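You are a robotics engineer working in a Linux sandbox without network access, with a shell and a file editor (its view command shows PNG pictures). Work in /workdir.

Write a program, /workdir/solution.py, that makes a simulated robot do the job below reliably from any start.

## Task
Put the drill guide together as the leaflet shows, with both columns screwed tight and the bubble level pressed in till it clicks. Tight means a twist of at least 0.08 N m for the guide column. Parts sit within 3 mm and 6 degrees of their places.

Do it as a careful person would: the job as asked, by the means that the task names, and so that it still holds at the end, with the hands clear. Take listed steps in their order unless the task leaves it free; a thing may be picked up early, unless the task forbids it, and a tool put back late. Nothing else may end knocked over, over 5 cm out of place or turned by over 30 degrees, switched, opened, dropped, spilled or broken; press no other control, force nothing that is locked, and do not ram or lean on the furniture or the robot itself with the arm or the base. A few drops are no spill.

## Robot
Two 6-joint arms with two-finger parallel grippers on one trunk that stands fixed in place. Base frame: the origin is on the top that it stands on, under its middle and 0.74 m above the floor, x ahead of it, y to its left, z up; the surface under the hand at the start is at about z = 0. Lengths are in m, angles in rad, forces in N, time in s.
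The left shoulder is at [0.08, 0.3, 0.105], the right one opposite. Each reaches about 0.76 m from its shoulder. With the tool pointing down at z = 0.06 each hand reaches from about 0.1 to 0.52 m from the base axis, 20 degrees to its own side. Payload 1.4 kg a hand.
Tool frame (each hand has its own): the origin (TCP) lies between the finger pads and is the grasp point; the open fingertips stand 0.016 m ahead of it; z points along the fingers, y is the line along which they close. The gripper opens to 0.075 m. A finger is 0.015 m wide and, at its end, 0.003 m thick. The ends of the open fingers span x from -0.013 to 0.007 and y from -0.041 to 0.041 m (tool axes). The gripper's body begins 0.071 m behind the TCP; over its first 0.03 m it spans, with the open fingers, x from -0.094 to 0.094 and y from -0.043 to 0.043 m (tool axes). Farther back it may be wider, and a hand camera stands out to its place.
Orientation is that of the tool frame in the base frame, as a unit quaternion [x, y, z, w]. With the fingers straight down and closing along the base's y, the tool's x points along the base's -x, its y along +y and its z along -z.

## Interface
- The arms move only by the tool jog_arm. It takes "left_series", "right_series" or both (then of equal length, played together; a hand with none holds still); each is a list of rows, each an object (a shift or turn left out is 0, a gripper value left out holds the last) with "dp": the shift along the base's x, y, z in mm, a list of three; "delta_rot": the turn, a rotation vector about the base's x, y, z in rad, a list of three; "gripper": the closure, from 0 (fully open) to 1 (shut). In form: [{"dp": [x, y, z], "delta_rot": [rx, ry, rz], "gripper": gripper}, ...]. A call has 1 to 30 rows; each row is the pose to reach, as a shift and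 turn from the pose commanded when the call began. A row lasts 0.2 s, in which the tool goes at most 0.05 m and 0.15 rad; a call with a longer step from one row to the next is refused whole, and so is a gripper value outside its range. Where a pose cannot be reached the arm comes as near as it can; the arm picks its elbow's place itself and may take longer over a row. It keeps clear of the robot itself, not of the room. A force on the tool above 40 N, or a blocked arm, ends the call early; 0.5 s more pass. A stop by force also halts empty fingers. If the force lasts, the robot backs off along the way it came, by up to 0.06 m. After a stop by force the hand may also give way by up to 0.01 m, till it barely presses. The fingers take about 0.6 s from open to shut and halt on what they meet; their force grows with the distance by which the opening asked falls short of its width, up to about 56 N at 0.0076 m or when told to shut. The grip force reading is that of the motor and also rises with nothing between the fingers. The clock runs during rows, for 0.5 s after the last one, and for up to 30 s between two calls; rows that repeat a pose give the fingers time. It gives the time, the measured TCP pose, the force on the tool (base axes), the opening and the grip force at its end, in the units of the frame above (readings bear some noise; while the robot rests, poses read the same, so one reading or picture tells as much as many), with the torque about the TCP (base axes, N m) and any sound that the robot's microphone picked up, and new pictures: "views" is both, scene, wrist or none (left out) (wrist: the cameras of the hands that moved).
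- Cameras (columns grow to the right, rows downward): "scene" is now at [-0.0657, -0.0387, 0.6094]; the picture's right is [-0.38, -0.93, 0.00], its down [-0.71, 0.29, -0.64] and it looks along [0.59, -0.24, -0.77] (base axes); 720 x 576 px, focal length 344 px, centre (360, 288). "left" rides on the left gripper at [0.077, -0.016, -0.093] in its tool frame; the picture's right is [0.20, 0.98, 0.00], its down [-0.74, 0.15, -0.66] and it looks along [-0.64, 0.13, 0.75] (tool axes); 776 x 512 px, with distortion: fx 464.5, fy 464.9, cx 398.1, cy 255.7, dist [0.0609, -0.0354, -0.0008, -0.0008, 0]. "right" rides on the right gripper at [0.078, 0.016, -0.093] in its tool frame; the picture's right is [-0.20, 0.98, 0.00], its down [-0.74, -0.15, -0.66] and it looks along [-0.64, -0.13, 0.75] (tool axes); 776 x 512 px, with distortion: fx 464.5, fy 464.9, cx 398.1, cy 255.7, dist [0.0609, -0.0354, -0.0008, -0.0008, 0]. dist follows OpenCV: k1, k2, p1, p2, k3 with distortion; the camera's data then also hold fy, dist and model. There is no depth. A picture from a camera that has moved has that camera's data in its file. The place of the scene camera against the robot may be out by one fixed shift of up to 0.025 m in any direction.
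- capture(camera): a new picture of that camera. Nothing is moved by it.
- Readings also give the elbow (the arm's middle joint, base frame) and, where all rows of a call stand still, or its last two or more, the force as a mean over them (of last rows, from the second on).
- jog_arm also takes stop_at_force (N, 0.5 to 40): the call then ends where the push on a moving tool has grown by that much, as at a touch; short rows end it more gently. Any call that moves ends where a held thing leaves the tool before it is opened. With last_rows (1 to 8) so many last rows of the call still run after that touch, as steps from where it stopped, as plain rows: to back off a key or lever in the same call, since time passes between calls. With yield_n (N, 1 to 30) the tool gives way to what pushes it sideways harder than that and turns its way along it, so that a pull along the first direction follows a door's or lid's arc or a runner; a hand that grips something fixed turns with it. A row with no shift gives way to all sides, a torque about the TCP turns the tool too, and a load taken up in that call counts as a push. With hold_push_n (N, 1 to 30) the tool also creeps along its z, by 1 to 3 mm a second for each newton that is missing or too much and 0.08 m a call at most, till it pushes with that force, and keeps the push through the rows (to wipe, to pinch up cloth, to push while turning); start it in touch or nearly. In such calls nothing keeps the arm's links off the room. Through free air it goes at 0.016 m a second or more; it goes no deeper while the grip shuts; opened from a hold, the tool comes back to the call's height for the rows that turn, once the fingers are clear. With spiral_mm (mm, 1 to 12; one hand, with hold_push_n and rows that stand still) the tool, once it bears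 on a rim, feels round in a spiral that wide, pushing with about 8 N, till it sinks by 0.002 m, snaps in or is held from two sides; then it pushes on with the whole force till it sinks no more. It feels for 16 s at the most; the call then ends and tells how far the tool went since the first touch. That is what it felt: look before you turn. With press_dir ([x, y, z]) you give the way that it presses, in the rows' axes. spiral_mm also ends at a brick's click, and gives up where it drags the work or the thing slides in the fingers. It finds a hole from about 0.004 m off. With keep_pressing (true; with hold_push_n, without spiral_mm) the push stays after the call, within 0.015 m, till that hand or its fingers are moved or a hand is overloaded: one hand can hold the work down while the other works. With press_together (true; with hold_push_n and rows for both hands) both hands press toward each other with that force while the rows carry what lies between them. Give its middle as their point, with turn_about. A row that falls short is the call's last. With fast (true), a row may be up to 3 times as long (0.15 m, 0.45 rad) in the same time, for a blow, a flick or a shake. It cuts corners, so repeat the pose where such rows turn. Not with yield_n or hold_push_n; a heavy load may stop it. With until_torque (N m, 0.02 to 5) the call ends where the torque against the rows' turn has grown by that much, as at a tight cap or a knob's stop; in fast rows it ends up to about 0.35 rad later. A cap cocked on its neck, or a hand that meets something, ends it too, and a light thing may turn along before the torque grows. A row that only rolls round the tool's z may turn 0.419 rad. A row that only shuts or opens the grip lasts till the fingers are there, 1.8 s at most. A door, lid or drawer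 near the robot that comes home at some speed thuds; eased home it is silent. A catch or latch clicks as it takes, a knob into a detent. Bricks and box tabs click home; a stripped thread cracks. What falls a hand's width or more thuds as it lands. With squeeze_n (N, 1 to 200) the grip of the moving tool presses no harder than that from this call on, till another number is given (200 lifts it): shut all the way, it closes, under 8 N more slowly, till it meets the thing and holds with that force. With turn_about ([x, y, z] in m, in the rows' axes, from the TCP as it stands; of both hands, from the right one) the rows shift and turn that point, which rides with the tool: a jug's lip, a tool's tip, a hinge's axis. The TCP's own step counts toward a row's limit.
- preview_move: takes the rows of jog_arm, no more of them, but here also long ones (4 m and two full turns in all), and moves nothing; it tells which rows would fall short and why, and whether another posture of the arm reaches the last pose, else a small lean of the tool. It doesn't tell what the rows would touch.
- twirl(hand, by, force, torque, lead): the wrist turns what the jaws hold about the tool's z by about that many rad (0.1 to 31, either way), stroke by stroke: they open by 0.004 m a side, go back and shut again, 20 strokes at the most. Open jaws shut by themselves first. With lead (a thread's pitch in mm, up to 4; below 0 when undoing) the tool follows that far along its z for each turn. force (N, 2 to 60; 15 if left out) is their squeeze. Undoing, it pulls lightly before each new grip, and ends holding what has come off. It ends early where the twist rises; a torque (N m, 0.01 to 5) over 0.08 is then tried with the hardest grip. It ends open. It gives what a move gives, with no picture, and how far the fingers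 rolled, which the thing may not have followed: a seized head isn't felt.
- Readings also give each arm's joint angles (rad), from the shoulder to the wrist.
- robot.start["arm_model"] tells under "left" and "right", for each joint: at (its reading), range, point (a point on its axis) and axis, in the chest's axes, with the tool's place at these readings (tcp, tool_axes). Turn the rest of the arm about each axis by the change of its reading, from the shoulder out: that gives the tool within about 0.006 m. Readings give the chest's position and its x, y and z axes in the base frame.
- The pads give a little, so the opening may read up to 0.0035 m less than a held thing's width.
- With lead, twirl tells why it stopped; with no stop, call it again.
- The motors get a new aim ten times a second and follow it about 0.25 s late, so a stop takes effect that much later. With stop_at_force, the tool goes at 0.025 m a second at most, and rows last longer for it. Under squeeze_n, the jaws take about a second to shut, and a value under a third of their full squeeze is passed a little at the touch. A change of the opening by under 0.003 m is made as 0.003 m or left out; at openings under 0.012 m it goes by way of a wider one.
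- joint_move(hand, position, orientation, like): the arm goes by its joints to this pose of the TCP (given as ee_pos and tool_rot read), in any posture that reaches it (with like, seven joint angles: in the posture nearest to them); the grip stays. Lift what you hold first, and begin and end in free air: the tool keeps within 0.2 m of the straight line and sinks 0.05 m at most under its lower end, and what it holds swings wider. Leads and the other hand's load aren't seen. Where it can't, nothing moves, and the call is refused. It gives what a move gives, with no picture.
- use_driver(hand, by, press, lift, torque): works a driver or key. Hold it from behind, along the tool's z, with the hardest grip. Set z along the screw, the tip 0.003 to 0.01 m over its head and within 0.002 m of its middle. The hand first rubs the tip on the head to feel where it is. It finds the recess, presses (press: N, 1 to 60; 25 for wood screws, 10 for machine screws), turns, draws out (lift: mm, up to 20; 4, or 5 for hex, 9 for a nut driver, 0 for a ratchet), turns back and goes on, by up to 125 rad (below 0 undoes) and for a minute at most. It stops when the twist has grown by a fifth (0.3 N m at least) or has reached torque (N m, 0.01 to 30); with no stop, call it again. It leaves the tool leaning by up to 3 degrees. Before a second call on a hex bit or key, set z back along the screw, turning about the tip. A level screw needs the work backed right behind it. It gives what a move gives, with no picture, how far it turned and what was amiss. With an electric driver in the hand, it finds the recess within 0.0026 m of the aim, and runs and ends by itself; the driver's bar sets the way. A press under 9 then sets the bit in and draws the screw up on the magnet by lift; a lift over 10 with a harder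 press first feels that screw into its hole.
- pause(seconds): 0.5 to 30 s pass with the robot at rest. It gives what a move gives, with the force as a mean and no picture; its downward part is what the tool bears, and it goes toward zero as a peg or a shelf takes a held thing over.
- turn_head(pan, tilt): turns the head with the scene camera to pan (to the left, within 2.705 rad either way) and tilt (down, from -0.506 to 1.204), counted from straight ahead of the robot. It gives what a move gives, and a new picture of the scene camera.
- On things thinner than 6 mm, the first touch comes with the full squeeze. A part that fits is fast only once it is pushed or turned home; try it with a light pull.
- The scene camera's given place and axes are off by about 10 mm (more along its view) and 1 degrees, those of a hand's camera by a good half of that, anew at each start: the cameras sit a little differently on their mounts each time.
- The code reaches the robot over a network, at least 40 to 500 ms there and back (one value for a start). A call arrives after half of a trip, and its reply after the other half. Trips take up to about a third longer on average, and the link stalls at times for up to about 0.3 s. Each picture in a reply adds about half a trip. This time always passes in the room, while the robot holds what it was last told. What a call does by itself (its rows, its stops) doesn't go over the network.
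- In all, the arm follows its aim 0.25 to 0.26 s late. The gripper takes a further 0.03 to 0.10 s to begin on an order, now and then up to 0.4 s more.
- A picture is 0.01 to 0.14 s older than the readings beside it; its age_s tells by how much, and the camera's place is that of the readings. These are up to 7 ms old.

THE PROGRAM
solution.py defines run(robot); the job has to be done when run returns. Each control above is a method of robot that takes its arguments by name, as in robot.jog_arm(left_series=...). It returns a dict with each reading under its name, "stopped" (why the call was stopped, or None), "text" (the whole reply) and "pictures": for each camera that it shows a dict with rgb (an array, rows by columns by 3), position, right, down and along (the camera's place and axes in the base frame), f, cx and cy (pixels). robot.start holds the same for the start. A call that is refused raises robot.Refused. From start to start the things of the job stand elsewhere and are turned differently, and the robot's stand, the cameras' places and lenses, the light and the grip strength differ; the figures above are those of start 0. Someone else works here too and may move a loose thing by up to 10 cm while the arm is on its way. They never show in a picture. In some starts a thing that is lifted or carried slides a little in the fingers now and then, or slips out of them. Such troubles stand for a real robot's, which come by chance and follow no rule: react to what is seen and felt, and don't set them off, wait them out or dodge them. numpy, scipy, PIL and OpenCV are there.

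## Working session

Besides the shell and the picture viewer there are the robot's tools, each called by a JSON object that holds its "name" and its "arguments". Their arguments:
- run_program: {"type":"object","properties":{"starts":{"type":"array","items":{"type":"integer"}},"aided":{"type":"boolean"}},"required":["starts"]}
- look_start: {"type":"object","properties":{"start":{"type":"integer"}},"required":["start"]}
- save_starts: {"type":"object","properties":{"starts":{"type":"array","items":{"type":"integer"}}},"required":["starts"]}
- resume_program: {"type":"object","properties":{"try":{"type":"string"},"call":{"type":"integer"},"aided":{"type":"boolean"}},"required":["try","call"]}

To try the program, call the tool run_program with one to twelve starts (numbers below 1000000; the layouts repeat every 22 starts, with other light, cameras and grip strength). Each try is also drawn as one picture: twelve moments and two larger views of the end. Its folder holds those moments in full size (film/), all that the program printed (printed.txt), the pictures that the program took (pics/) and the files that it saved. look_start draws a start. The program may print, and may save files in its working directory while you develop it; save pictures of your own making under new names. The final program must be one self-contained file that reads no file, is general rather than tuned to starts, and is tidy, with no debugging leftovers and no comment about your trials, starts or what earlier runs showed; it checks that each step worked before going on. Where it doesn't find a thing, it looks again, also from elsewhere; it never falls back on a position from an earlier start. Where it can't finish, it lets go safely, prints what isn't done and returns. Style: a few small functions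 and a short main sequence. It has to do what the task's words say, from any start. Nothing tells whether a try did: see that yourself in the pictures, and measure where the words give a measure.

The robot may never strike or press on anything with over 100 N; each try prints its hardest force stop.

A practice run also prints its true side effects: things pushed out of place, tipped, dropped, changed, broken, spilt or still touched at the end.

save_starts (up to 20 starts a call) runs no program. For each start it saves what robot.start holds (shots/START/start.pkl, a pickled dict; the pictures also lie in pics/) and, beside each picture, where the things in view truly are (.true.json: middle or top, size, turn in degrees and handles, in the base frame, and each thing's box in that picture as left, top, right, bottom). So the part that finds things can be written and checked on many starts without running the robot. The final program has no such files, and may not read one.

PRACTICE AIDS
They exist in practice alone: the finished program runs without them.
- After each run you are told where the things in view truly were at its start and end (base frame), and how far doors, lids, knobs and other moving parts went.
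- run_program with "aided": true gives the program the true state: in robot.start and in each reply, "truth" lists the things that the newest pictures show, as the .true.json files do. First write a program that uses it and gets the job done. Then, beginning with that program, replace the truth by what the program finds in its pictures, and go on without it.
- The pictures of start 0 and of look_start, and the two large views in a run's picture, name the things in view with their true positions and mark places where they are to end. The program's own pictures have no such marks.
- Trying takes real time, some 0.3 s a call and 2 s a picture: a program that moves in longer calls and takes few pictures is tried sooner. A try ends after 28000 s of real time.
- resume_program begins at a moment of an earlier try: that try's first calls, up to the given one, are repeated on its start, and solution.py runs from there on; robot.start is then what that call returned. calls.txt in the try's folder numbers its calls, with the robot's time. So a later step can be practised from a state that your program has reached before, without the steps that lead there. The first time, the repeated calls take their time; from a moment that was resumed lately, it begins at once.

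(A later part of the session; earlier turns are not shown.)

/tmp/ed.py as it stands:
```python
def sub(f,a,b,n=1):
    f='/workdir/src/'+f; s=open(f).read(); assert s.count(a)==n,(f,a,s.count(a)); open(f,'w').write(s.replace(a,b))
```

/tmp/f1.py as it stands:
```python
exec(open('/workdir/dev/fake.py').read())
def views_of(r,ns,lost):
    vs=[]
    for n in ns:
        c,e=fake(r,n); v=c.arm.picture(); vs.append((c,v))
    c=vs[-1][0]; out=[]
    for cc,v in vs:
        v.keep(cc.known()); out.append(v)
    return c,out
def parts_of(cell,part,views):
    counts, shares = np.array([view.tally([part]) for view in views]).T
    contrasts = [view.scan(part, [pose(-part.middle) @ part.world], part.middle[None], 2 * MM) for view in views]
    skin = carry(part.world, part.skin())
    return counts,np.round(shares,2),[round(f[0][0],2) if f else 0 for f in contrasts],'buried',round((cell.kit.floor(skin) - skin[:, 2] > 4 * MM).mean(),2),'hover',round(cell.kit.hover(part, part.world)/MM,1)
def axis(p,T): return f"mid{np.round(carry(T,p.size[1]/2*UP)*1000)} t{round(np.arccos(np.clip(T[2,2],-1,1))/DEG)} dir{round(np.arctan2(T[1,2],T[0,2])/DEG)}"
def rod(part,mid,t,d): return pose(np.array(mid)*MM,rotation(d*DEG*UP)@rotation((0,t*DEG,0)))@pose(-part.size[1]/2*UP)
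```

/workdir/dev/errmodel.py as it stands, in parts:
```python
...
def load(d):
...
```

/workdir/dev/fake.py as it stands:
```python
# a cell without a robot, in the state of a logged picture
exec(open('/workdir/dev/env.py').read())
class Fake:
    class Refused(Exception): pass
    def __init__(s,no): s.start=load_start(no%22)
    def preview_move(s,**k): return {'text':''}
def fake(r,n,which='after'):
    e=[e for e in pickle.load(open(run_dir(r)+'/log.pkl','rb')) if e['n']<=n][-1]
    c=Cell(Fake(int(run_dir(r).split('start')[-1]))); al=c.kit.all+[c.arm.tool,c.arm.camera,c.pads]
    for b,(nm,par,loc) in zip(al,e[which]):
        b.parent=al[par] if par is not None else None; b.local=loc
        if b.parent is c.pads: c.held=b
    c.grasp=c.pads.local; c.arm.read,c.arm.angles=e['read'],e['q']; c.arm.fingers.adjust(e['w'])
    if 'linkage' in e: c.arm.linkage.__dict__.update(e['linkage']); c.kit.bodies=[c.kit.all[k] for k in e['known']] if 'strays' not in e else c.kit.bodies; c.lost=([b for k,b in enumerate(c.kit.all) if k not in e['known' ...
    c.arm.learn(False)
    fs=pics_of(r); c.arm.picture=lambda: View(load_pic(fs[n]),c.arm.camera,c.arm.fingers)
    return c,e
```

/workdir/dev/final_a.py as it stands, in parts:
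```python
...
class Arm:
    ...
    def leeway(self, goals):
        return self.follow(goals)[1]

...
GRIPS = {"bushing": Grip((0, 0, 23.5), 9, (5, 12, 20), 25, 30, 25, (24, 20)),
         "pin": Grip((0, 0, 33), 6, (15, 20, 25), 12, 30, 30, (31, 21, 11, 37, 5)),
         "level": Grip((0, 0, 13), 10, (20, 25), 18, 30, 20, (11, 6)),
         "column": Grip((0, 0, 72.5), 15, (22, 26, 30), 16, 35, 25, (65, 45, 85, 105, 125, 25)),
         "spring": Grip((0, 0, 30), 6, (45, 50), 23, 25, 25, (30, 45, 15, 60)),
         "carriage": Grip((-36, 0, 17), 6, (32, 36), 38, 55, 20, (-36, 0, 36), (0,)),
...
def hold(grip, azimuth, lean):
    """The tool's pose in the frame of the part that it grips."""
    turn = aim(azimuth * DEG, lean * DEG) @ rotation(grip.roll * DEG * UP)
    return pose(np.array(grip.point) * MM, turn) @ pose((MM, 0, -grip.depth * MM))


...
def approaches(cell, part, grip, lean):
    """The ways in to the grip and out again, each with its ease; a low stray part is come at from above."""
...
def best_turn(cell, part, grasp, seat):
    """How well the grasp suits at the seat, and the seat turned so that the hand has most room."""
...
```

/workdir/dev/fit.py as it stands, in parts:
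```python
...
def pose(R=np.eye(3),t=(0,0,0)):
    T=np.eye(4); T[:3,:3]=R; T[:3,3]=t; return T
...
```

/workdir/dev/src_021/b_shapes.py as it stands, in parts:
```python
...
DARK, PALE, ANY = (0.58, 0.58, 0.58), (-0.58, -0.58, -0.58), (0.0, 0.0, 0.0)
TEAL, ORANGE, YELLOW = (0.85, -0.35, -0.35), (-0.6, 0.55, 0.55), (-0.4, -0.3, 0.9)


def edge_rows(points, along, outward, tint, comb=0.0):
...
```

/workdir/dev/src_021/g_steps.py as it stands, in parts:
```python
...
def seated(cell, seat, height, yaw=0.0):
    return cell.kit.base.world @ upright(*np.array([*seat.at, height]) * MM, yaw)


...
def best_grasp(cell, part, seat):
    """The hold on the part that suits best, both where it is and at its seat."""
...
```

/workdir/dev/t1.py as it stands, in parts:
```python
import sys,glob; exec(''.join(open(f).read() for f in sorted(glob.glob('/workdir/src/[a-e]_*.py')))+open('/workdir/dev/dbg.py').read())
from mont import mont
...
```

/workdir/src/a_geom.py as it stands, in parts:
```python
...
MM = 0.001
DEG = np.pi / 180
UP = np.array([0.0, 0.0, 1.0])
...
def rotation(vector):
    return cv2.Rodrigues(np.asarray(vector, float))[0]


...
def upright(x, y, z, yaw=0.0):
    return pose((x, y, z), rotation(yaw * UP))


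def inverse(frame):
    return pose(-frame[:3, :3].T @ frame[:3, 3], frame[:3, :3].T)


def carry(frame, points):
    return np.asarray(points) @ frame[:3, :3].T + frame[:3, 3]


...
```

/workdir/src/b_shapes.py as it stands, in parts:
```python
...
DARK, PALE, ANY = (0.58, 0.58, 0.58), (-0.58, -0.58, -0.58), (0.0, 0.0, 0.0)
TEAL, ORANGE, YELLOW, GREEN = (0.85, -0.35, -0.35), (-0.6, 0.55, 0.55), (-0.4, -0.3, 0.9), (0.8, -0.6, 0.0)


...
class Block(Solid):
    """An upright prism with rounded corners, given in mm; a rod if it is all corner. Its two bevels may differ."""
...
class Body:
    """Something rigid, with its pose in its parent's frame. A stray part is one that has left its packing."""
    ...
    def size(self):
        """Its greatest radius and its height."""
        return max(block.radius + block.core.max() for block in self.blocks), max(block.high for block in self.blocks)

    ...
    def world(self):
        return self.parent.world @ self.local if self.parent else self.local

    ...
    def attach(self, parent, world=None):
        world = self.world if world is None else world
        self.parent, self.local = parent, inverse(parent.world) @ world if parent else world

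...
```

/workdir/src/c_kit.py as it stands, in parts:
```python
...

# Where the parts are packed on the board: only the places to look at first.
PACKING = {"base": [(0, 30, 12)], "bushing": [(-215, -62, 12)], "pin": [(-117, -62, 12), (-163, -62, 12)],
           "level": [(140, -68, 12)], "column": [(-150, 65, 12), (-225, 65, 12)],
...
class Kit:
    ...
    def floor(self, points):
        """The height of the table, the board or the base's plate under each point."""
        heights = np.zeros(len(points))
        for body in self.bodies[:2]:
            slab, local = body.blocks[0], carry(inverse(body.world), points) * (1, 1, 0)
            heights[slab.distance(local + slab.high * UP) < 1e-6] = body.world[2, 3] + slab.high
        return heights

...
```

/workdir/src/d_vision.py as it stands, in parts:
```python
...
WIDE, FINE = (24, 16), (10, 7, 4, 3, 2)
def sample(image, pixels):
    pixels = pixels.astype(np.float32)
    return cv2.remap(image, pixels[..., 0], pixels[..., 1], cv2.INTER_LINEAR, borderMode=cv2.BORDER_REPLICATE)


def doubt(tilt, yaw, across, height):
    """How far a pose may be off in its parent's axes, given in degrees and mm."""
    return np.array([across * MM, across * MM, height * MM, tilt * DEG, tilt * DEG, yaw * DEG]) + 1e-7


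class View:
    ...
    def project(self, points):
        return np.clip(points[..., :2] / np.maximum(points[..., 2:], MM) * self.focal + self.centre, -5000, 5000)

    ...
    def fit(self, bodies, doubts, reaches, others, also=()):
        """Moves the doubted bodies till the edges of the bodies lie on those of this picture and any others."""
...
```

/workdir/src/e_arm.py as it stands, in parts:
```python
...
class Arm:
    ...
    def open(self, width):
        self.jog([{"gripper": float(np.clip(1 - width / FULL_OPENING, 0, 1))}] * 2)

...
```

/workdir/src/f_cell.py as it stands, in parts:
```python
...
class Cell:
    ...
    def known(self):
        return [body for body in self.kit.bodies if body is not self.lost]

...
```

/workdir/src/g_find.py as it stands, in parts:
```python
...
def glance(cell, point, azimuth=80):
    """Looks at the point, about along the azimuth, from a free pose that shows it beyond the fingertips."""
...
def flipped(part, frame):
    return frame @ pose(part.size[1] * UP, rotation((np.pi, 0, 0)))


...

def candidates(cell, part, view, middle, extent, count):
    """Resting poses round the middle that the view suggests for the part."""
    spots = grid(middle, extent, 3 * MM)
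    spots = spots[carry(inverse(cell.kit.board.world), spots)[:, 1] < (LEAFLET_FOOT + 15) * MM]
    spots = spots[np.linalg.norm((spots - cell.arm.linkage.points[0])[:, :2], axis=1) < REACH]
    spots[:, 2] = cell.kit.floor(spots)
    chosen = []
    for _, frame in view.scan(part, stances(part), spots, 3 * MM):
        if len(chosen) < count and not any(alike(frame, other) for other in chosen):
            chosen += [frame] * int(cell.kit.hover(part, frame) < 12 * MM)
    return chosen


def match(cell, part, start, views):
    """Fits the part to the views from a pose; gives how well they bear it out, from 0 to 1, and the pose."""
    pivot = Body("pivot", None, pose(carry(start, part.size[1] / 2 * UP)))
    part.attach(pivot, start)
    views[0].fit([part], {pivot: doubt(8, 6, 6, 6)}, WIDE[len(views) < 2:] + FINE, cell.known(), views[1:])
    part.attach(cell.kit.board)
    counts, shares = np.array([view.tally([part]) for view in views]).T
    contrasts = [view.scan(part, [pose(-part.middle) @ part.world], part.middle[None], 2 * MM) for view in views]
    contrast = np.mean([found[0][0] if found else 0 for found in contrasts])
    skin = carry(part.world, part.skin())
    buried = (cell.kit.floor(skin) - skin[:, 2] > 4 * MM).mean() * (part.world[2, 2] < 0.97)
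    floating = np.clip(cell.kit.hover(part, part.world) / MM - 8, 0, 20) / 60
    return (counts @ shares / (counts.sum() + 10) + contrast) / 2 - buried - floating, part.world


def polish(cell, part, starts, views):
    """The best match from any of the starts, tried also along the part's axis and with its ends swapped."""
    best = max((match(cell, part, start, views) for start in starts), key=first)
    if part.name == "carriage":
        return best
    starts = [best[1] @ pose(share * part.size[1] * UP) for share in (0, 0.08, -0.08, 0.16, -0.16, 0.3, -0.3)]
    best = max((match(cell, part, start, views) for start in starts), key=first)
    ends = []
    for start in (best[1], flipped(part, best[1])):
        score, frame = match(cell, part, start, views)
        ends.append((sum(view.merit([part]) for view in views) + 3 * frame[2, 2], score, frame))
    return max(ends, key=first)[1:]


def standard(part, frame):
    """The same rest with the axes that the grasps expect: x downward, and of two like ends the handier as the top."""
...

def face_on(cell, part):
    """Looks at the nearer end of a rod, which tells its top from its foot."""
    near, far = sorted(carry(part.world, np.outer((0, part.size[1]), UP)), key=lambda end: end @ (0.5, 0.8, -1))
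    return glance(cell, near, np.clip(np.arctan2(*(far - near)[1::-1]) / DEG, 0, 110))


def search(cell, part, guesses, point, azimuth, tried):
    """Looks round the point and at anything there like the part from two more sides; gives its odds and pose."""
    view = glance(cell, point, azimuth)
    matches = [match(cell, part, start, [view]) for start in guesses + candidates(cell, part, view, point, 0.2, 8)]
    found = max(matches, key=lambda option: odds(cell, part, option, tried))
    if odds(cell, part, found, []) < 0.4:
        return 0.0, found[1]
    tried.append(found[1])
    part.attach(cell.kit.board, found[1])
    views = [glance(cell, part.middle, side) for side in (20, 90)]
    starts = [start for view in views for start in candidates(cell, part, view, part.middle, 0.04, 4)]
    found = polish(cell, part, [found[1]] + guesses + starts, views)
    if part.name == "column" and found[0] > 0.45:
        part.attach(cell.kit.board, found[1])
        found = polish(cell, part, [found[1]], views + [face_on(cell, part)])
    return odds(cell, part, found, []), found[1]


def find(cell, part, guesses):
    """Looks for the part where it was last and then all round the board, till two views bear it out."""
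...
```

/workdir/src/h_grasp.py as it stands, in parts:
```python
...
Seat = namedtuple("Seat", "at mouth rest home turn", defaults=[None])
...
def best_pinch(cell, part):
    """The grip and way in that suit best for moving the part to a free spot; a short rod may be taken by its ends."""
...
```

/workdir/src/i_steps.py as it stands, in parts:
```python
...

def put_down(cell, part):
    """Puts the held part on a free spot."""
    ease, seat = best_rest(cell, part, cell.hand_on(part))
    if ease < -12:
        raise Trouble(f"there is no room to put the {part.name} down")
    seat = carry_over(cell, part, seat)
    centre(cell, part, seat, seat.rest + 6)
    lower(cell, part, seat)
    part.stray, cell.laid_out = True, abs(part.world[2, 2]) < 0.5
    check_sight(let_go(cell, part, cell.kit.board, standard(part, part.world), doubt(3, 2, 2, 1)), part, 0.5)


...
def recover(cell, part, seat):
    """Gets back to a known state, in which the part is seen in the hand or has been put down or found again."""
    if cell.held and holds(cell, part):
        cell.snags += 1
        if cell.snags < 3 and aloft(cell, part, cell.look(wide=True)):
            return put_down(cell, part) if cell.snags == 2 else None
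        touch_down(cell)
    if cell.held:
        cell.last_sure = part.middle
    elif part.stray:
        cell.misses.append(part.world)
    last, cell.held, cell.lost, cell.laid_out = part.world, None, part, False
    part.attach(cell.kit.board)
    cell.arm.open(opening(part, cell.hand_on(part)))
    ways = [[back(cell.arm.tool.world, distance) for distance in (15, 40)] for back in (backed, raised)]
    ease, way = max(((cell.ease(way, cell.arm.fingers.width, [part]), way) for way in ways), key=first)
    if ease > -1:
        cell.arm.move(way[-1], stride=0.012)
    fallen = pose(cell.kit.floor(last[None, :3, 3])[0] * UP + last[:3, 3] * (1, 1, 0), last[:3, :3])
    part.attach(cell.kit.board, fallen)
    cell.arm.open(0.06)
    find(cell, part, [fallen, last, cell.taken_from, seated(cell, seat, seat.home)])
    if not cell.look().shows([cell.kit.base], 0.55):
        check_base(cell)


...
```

View /tmp/m.png

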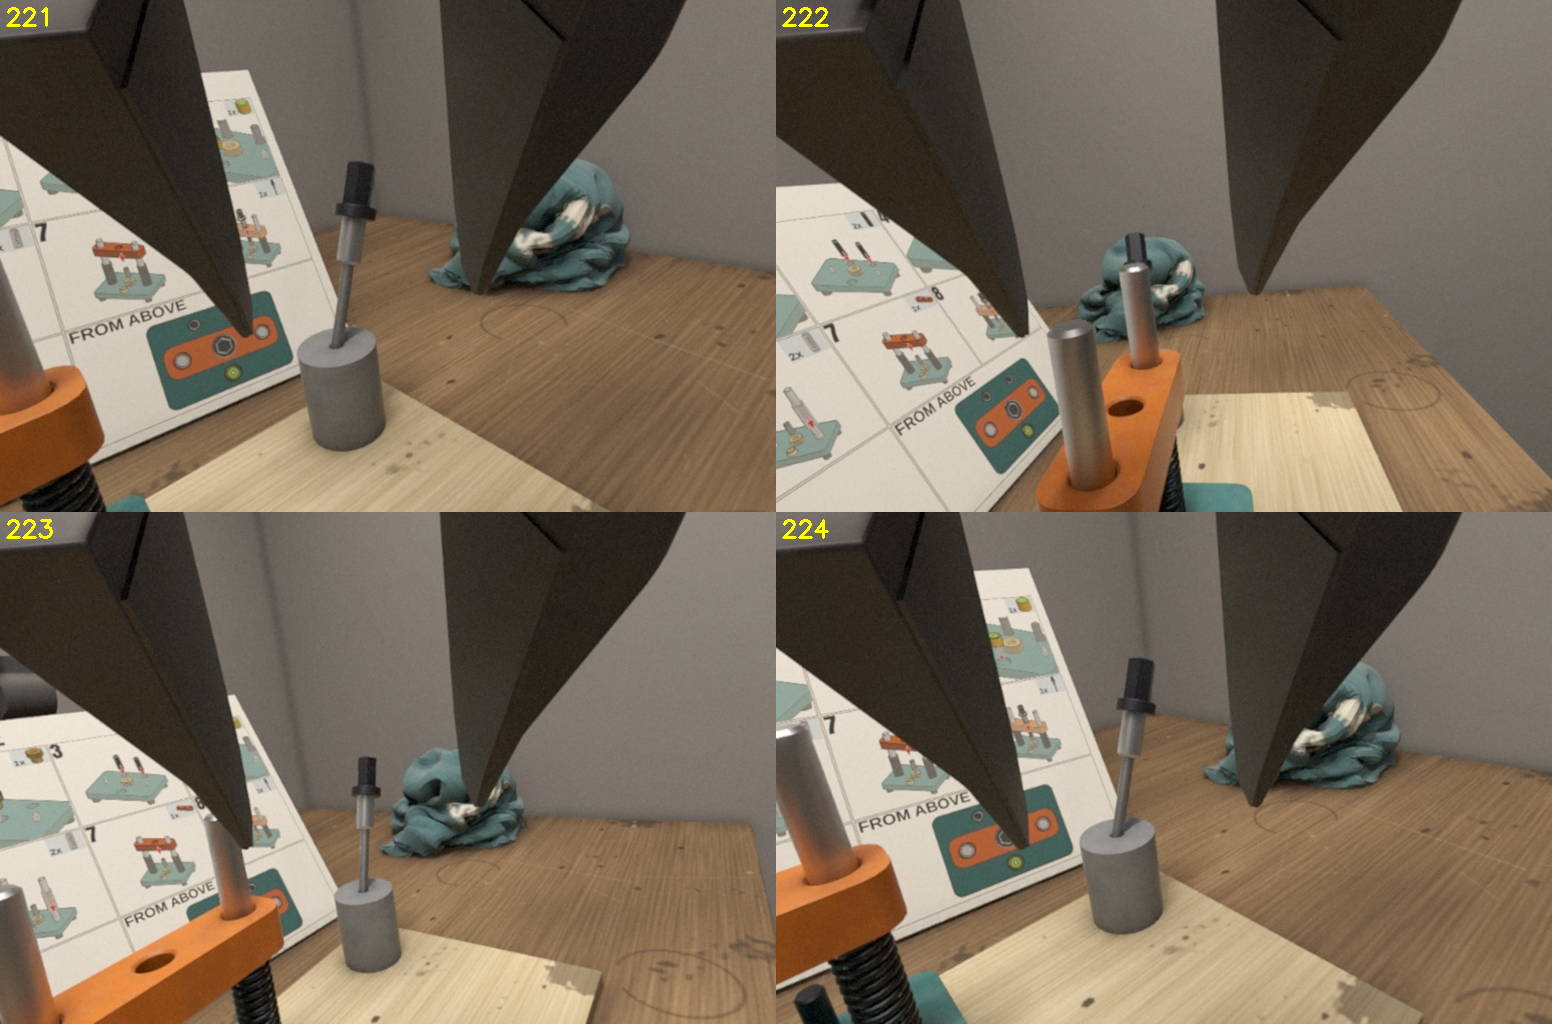

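```bash
cd /workdir; cp -r src dev/src_036; cat > /tmp/e2.py <<'E'
exec(open('/tmp/ed.py').read())
f='b_shapes.py'
sub(f,'''TEAL, ORANGE, YELLOW, GREEN = (0.85, -0.35, -0.35), (-0.6, 0.55, 0.55), (-0.4, -0.3, 0.9), (0.8, -0.6, 0.0)
''','''TEAL, ORANGE, YELLOW = (0.85, -0.35, -0.35), (-0.6, 0.55, 0.55), (-0.4, -0.3, 0.9)
GREEN, STEEL = (0.8, -0.6, 0.0), (0.7, 0.0, -0.7)
''')
f='c_kit.py'
sub(f,'''
# Where the parts are packed''','''# A column as it shows by colour alone against wood; the glint along it has no such edge.
STEEL_ROD = [Block(7.5, 0, 150, STEEL, bevel=1.0, gap=2)]

# Where the parts are packed''')
f='g_find.py'
sub(f,'''def candidates(cell''','''def settled(cell, rod, frame):
    """How a rod that lies level there comes to rest, as it may reach over an edge."""
    half, options = rod.size[1] / 2 * UP, []
    for slope in np.arange(-20, 21) * DEG:
        tilted = frame @ pose(half, rotation((0, slope, 0))) @ pose(-half)
        skin = carry(tilted, rod.skin())
        rise = (cell.kit.floor(skin) - skin[:, 2]).max()
        options.append((rise, pose(rise * UP) @ tilted))
    return min(options, key=first)[1]


def askew(cell):
    """The ways in which the spindle can stick in the mouth of its stand."""
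    mouth = cell.kit.parts["stand"][0].world @ pose(55 * MM * UP)
    return [mouth @ upright(0, 0, 0, turn * DEG) @ pose(turn=rotation((0, 0.3, 0))) for turn in range(0, 360, 40)]


def candidates(cell''')
sub(f,'''    return chosen


def match(cell, part, start, views):
    """Fits the part to the views from a pose; gives how well they bear it out, from 0 to 1, and the pose."""
    pivot = Body("pivot", None, pose(carry(start, part.size[1] / 2 * UP)))
    part.attach(pivot, start)
    views[0].fit([part], {pivot: doubt(8, 6, 6, 6)}, WIDE[len(views) < 2:] + FINE, cell.known(), views[1:])
    part.attach(cell.kit.board)
    counts''','''    return [settled(cell, part, f) if part.name == "column" and abs(f[2, 2]) < 0.1 else f for f in chosen]


def evidence(cell, part, views):
    """How well the views bear out the part as it was last fitted, from 0 to 1."""
    counts''')
sub(f,'''    return (counts @ shares / (counts.sum() + 10) + contrast) / 2 - buried - floating, part.world
''','''    return (counts @ shares / (counts.sum() + 10) + contrast) / 2 - buried - floating


def match(cell, part, start, views):
    """Fits the part to the views from a pose; gives the evidence for it and the pose."""
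    found = []
    for guide in [part] + [Body("steel", part, blocks=STEEL_ROD)] * (part.name == "column"):
        pivot = Body("pivot", None, pose(carry(start, part.size[1] / 2 * UP)))
        part.attach(pivot, start)
        for body, reaches in ((guide, WIDE[len(views) < 2:] + FINE[:2]), (part, FINE[2:])):
            views[0].fit([body], {pivot: doubt(8, 6, 6, 6)}, reaches, cell.known(), views[1:])
        part.attach(cell.kit.board)
        found.append((evidence(cell, part, views), part.world))
    return max(found, key=first)
''')
sub(f,'''    best = max((match(cell, part, start, views) for start in starts), key=first)
    ends = []
''','''    best = max((match(cell, part, start, views) for start in starts), key=first)
    if part.name == "column":
        return best
    ends = []
''')
s=open('/workdir/src/'+f).read(); a=s.index('def face_on'); b=s.index('def search')
sub(f,s[a:b],'''def tell_ends(cell, column):
    """Looks at the column's nearer end, as only its foot has a dark hole; gives the pose that suits."""
    near, far = sorted((column.world, flipped(column, column.world)), key=lambda end: end[:3, 3] @ (0.5, 0.8, -1))
    view = glance(cell, near[:3, 3], np.clip(np.arctan2(near[1, 2], near[0, 2]) / DEG, 0, 110))
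    circle = np.array([rotation(turn * DEG * UP)[0] for turn in range(0, 360, 45)])
    middles = np.mgrid[-2:3, -2:3, -12:12:0.5].reshape(3, -1).T[:, None]
    inner, ring = (view.project(carry(inverse(view.camera.world) @ near, (middles + radius * circle) * MM))
                   for radius in (1.5, 6))
    dark = sample(view.rgb, inner).mean((1, 2)) < 0.6 * sample(view.rgb, ring).mean(2).min(1)
    return near if (dark & sample(view.frame, ring).all(1)).any() else far


''')
sub(f,'''        found = polish(cell, part, [found[1]], views + [face_on(cell, part)])
''','''        found = found[0], tell_ends(cell, part)
''')
f='i_steps.py'
sub(f,'''    find(cell, part, [fallen, last, cell.taken_from, seated(cell, seat, seat.home)])
''','''    guesses = [fallen, last, cell.taken_from, seated(cell, seat, seat.home)]
    find(cell, part, guesses + askew(cell) * (part.name == "spindle"))
''')
sub(f,'''            put_down(cell, part)
            return False
''','''            put_down(cell, part)
            if part.name == "column" and not cell.laid_out:
                part.attach(cell.kit.board, tell_ends(cell, part))
            return False
''')
E
python /tmp/e2.py; cat > /tmp/f7.py <<'E'
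exec(open('/tmp/f1.py').read())
import time
# hole test on the logged face-on views
for j,(r,ns,k,W,l) in enumerate(pickle.load(open('/tmp/colcases.pkl','rb'))):
    c,vs=views_of(r,ns[-1:],None); p=c.kit.parts['column'][k]; p.attach(None,W); glance=lambda *a: vs[0]
    print(j,'flip' if tell_ends(c,p)[:3,2]@W[:3,2]<0 else 'keep',end='; ')
print()
def whole(r,n0,ns,point=None,extra=False):
    t=time.time(); c,vs=views_of(r,(n0,)+ns,None); p=c.lost; g=[p.world]*0+askew(c)*extra
    m=[match(c,p,s,vs[:1]) for s in g+candidates(c,p,vs[0],np.array(point)*MM,0.2,8 if not extra else 0)] if not extra else [match(c,p,s,vs[:1]) for s in g]
    s,f=max(m,key=first); p.attach(c.kit.board,f); print(r,n0,round(s,2),axis(p,f),end=' -> ')
    st=[x for v in vs[1:] for x in candidates(c,p,v,p.middle,0.04,4)] if not extra else []
    s,f=polish(c,p,[f]+g+st,vs[1:]); print(round(s,2),axis(p,f),round(time.time()-t)); return c,p,f
whole('036_start102',145,(146,147),(215,-160,20)); whole('036_start102',168,(169,170),(215,-160,20))
whole('036_start101',130,(131,132),(120,-130,20)); whole('036_start101',311,(312,313),(400,-30,20)); whole('036_start104',81,(82,83),(215,-160,20)); whole('036_start101',78,(79,80),(265,-46,20)); whole('036_start106',111,(112,113),(179,-97,20))
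c,p,f=whole('036_start105',221,(222,223),(600,-60,20),True)
p.attach(c.kit.board,standard(p,f)); c.lost=None; p.stray=True; g=best_grasp(c,p,Seat((0,0),124,33,33)); print(g and (g[0].point,np.round((p.world@g[1][2])[:3,2],2)))
if not g: g=best_pinch(c,p); print('pinch',g[0].point,np.round((p.world@g[1][2])[:3,2],2))
E
python /tmp/f7.py 2>&1 | sed -E 's/mid//g; s/ +/ /g; s/\.( |\])/\1/g'
```

```text
0 keep; 1 keep; 2 keep; 3 flip; 4 flip; 5 keep; 6 keep; 7 flip; 8 keep; 9 keep; 10 keep; 11 keep; 12 keep; 
036_start102 145 0.75 [ 135 -165 16] t83 dir58 -> 0.6 [ 141 -155 16] t83 dir58 48
036_start102 168 0.56 [ 153 -137 20] t82 dir58 -> 0.64 [ 140 -156 17] t83 dir58 40
036_start101 130 0.76 [ 20 -119 8] t89 dir71 -> 0.75 [ 36 -70 9] t90 dir71 38
036_start101 311 0.66 [334 -1 30] t108 dir140 -> 0.72 [369 16 14] t95 dir17 33
036_start104 81 0.62 [ 184 -114 19] t90 dir34 -> 0.72 [ 184 -114 20] t90 dir34 43
036_start101 78 0.76 [263 -47 87] t1 dir83 -> 0.76 [262 -50 85] t0 dir-47 30
036_start106 111 0.79 [179 -97 87] t1 dir81 -> 0.79 [179 -99 85] t0 dir-74 35
036_start105 221 0.8 [626 -54 126] t20 dir2 -> 0.65 [624 -56 125] t23 dir12 2
None
Traceback (most recent call last):
 File "/tmp/f7.py", line 18, in <module>
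 if not g: g=best_pinch(c,p); print('pinch',g[0].point,np.round((p.world@g[1][2])[:3,2],2))
 ~~~~~~~~~~^^^^^
 File "<string>", line 1267, in best_pinch
Trouble: the hand has no room at the spindle
```

```bash
cd /workdir; cmp solution.py dev/final_a.py && echo "solution = final_a"; cat > /tmp/f8.py <<'E'
exec(open('/tmp/f1.py').read())
c,e=fake('036_start105',223); p=c.lost; c.lost=None; p.stray=True
stand=c.kit.parts['stand'][0]
seat=Seat((0,0),124,33,33)
def tryit(d,t):
    p.attach(c.kit.board,standard(p,stand.world@pose(55*MM*UP)@upright(0,0,0,d*DEG)@pose(turn=rotation((0,t*DEG,0)))))
    g=best_grasp(c,p,seat); out='grasp' if g else ''
    if not g:
        try: g=best_pinch(c,p); out='pinch'
        except Trouble: pass
    if g: T=p.world@g[1][2]; out+=f" at {g[0].point[2]} tilt {round(np.arccos(-T[2,2])/DEG)} az {round(np.arctan2(T[1,2],T[0,2])/DEG)}"
    print(d,t,out)
for d in range(12,372,45): tryit(d,23)
p.attach(c.kit.board,standard(p,stand.world@pose(55*MM*UP)@upright(0,0,0,12*DEG)@pose(turn=rotation((0,23*DEG,0)))))
for along in (110,77):
  for lean in (55,62,70,80,90,100):
    grip=GRIPS['spindle']._replace(point=(0,0,along),lift=30); o=approaches(c,p,grip,lean)
    if o:
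        ease,way=max(o,key=first); print(along,lean,round(ease,2),'reach',[round(c.arm.leeway([w]),2) for w in way],'tilt',round(np.arccos(-way[2][2,2])/DEG),'seat',round(best_turn(c,p,hold(grip,0,lean),seat)[0],2))
E
python /tmp/f8.py 2>&1 | sed 's/np.float64//g'
```

```text
solution = final_a
12 23 
57 23 pinch at 77 tilt 57 az -2
102 23 grasp at 110 tilt 64 az 1
147 23 grasp at 110 tilt 57 az 64
192 23 grasp at 110 tilt 65 az 70
237 23 grasp at 110 tilt 64 az -21
282 23 grasp at 110 tilt 53 az -4
327 23 grasp at 110 tilt 52 az 17
110 55 -9.04 reach [-1.0, -1.0, -1.0, -1.0] tilt 32 seat 0.93
110 62 -9.04 reach [-1.0, -1.0, -1.0, -1.0] tilt 39 seat 0.97
110 70 -9.04 reach [-1.0, -1.0, -1.0, -1.0] tilt 47 seat 0.97
110 80 0.96 reach [(0.5), (0.73), (0.87), (0.66)] tilt 57 seat 0.97
77 55 -9.04 reach [-1.0, -1.0, -1.0, -1.0] tilt 32 seat -2.07
77 62 -9.04 reach [-1.0, -1.0, -1.0, -1.0] tilt 39 seat -2.07
77 70 -9.04 reach [-1.0, (0.36), (0.63), -1.0] tilt 47 seat -2.07
77 80 0.92 reach [(0.79), (0.92), (1.02), (0.88)] tilt 57 seat -2.06
```

```bash
cd /workdir; ls; ls src dev; wc -l src/*.py; cmp solution.py dev/final_a.py && echo same
```

```text
__pycache__
b.sh
dev
pics
runs
shots
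solution.py
src
start0
dev:
armerr.py
calib.pkl
calib.py
cap.py
crop.py
dbg.py
dims.py
e1.py
e2.py
e3.py
env.py
errmodel.py
fake.py
final_a.py
findtest.py
fing.pkl
fing.py
fing2.py
fit.py
geo.py
held.py
inspect_end.py
kin.py
lg.py
lib0.py
m1.png
mont.py
moves.py
poses.pkl
r1.py
r2.py
r3.py
r4.py
r5.py
r6.py
r7.py
rw.py
s.sh
s2.sh
src_021
src_023
src_024
src_027
src_028
src_029
src_032
src_036
sum.py
t.sh
t1.py
vl.py
vm.py
x1.py
x2.py
x3.py
x4.py
x5.py
x6.py
x7.py
x8.py

src:
a_geom.py
b_shapes.py
c_kit.py
d_vision.py
e_arm.py
f_cell.py
g_find.py
h_grasp.py
i_steps.py
z_main.py
   99 src/a_geom.py
  195 src/b_shapes.py
   79 src/c_kit.py
  196 src/d_vision.py
  159 src/e_arm.py
  142 src/f_cell.py
  240 src/g_find.py
  160 src/h_grasp.py
  373 src/i_steps.py
   14 src/z_main.py
 1657 total
same
```

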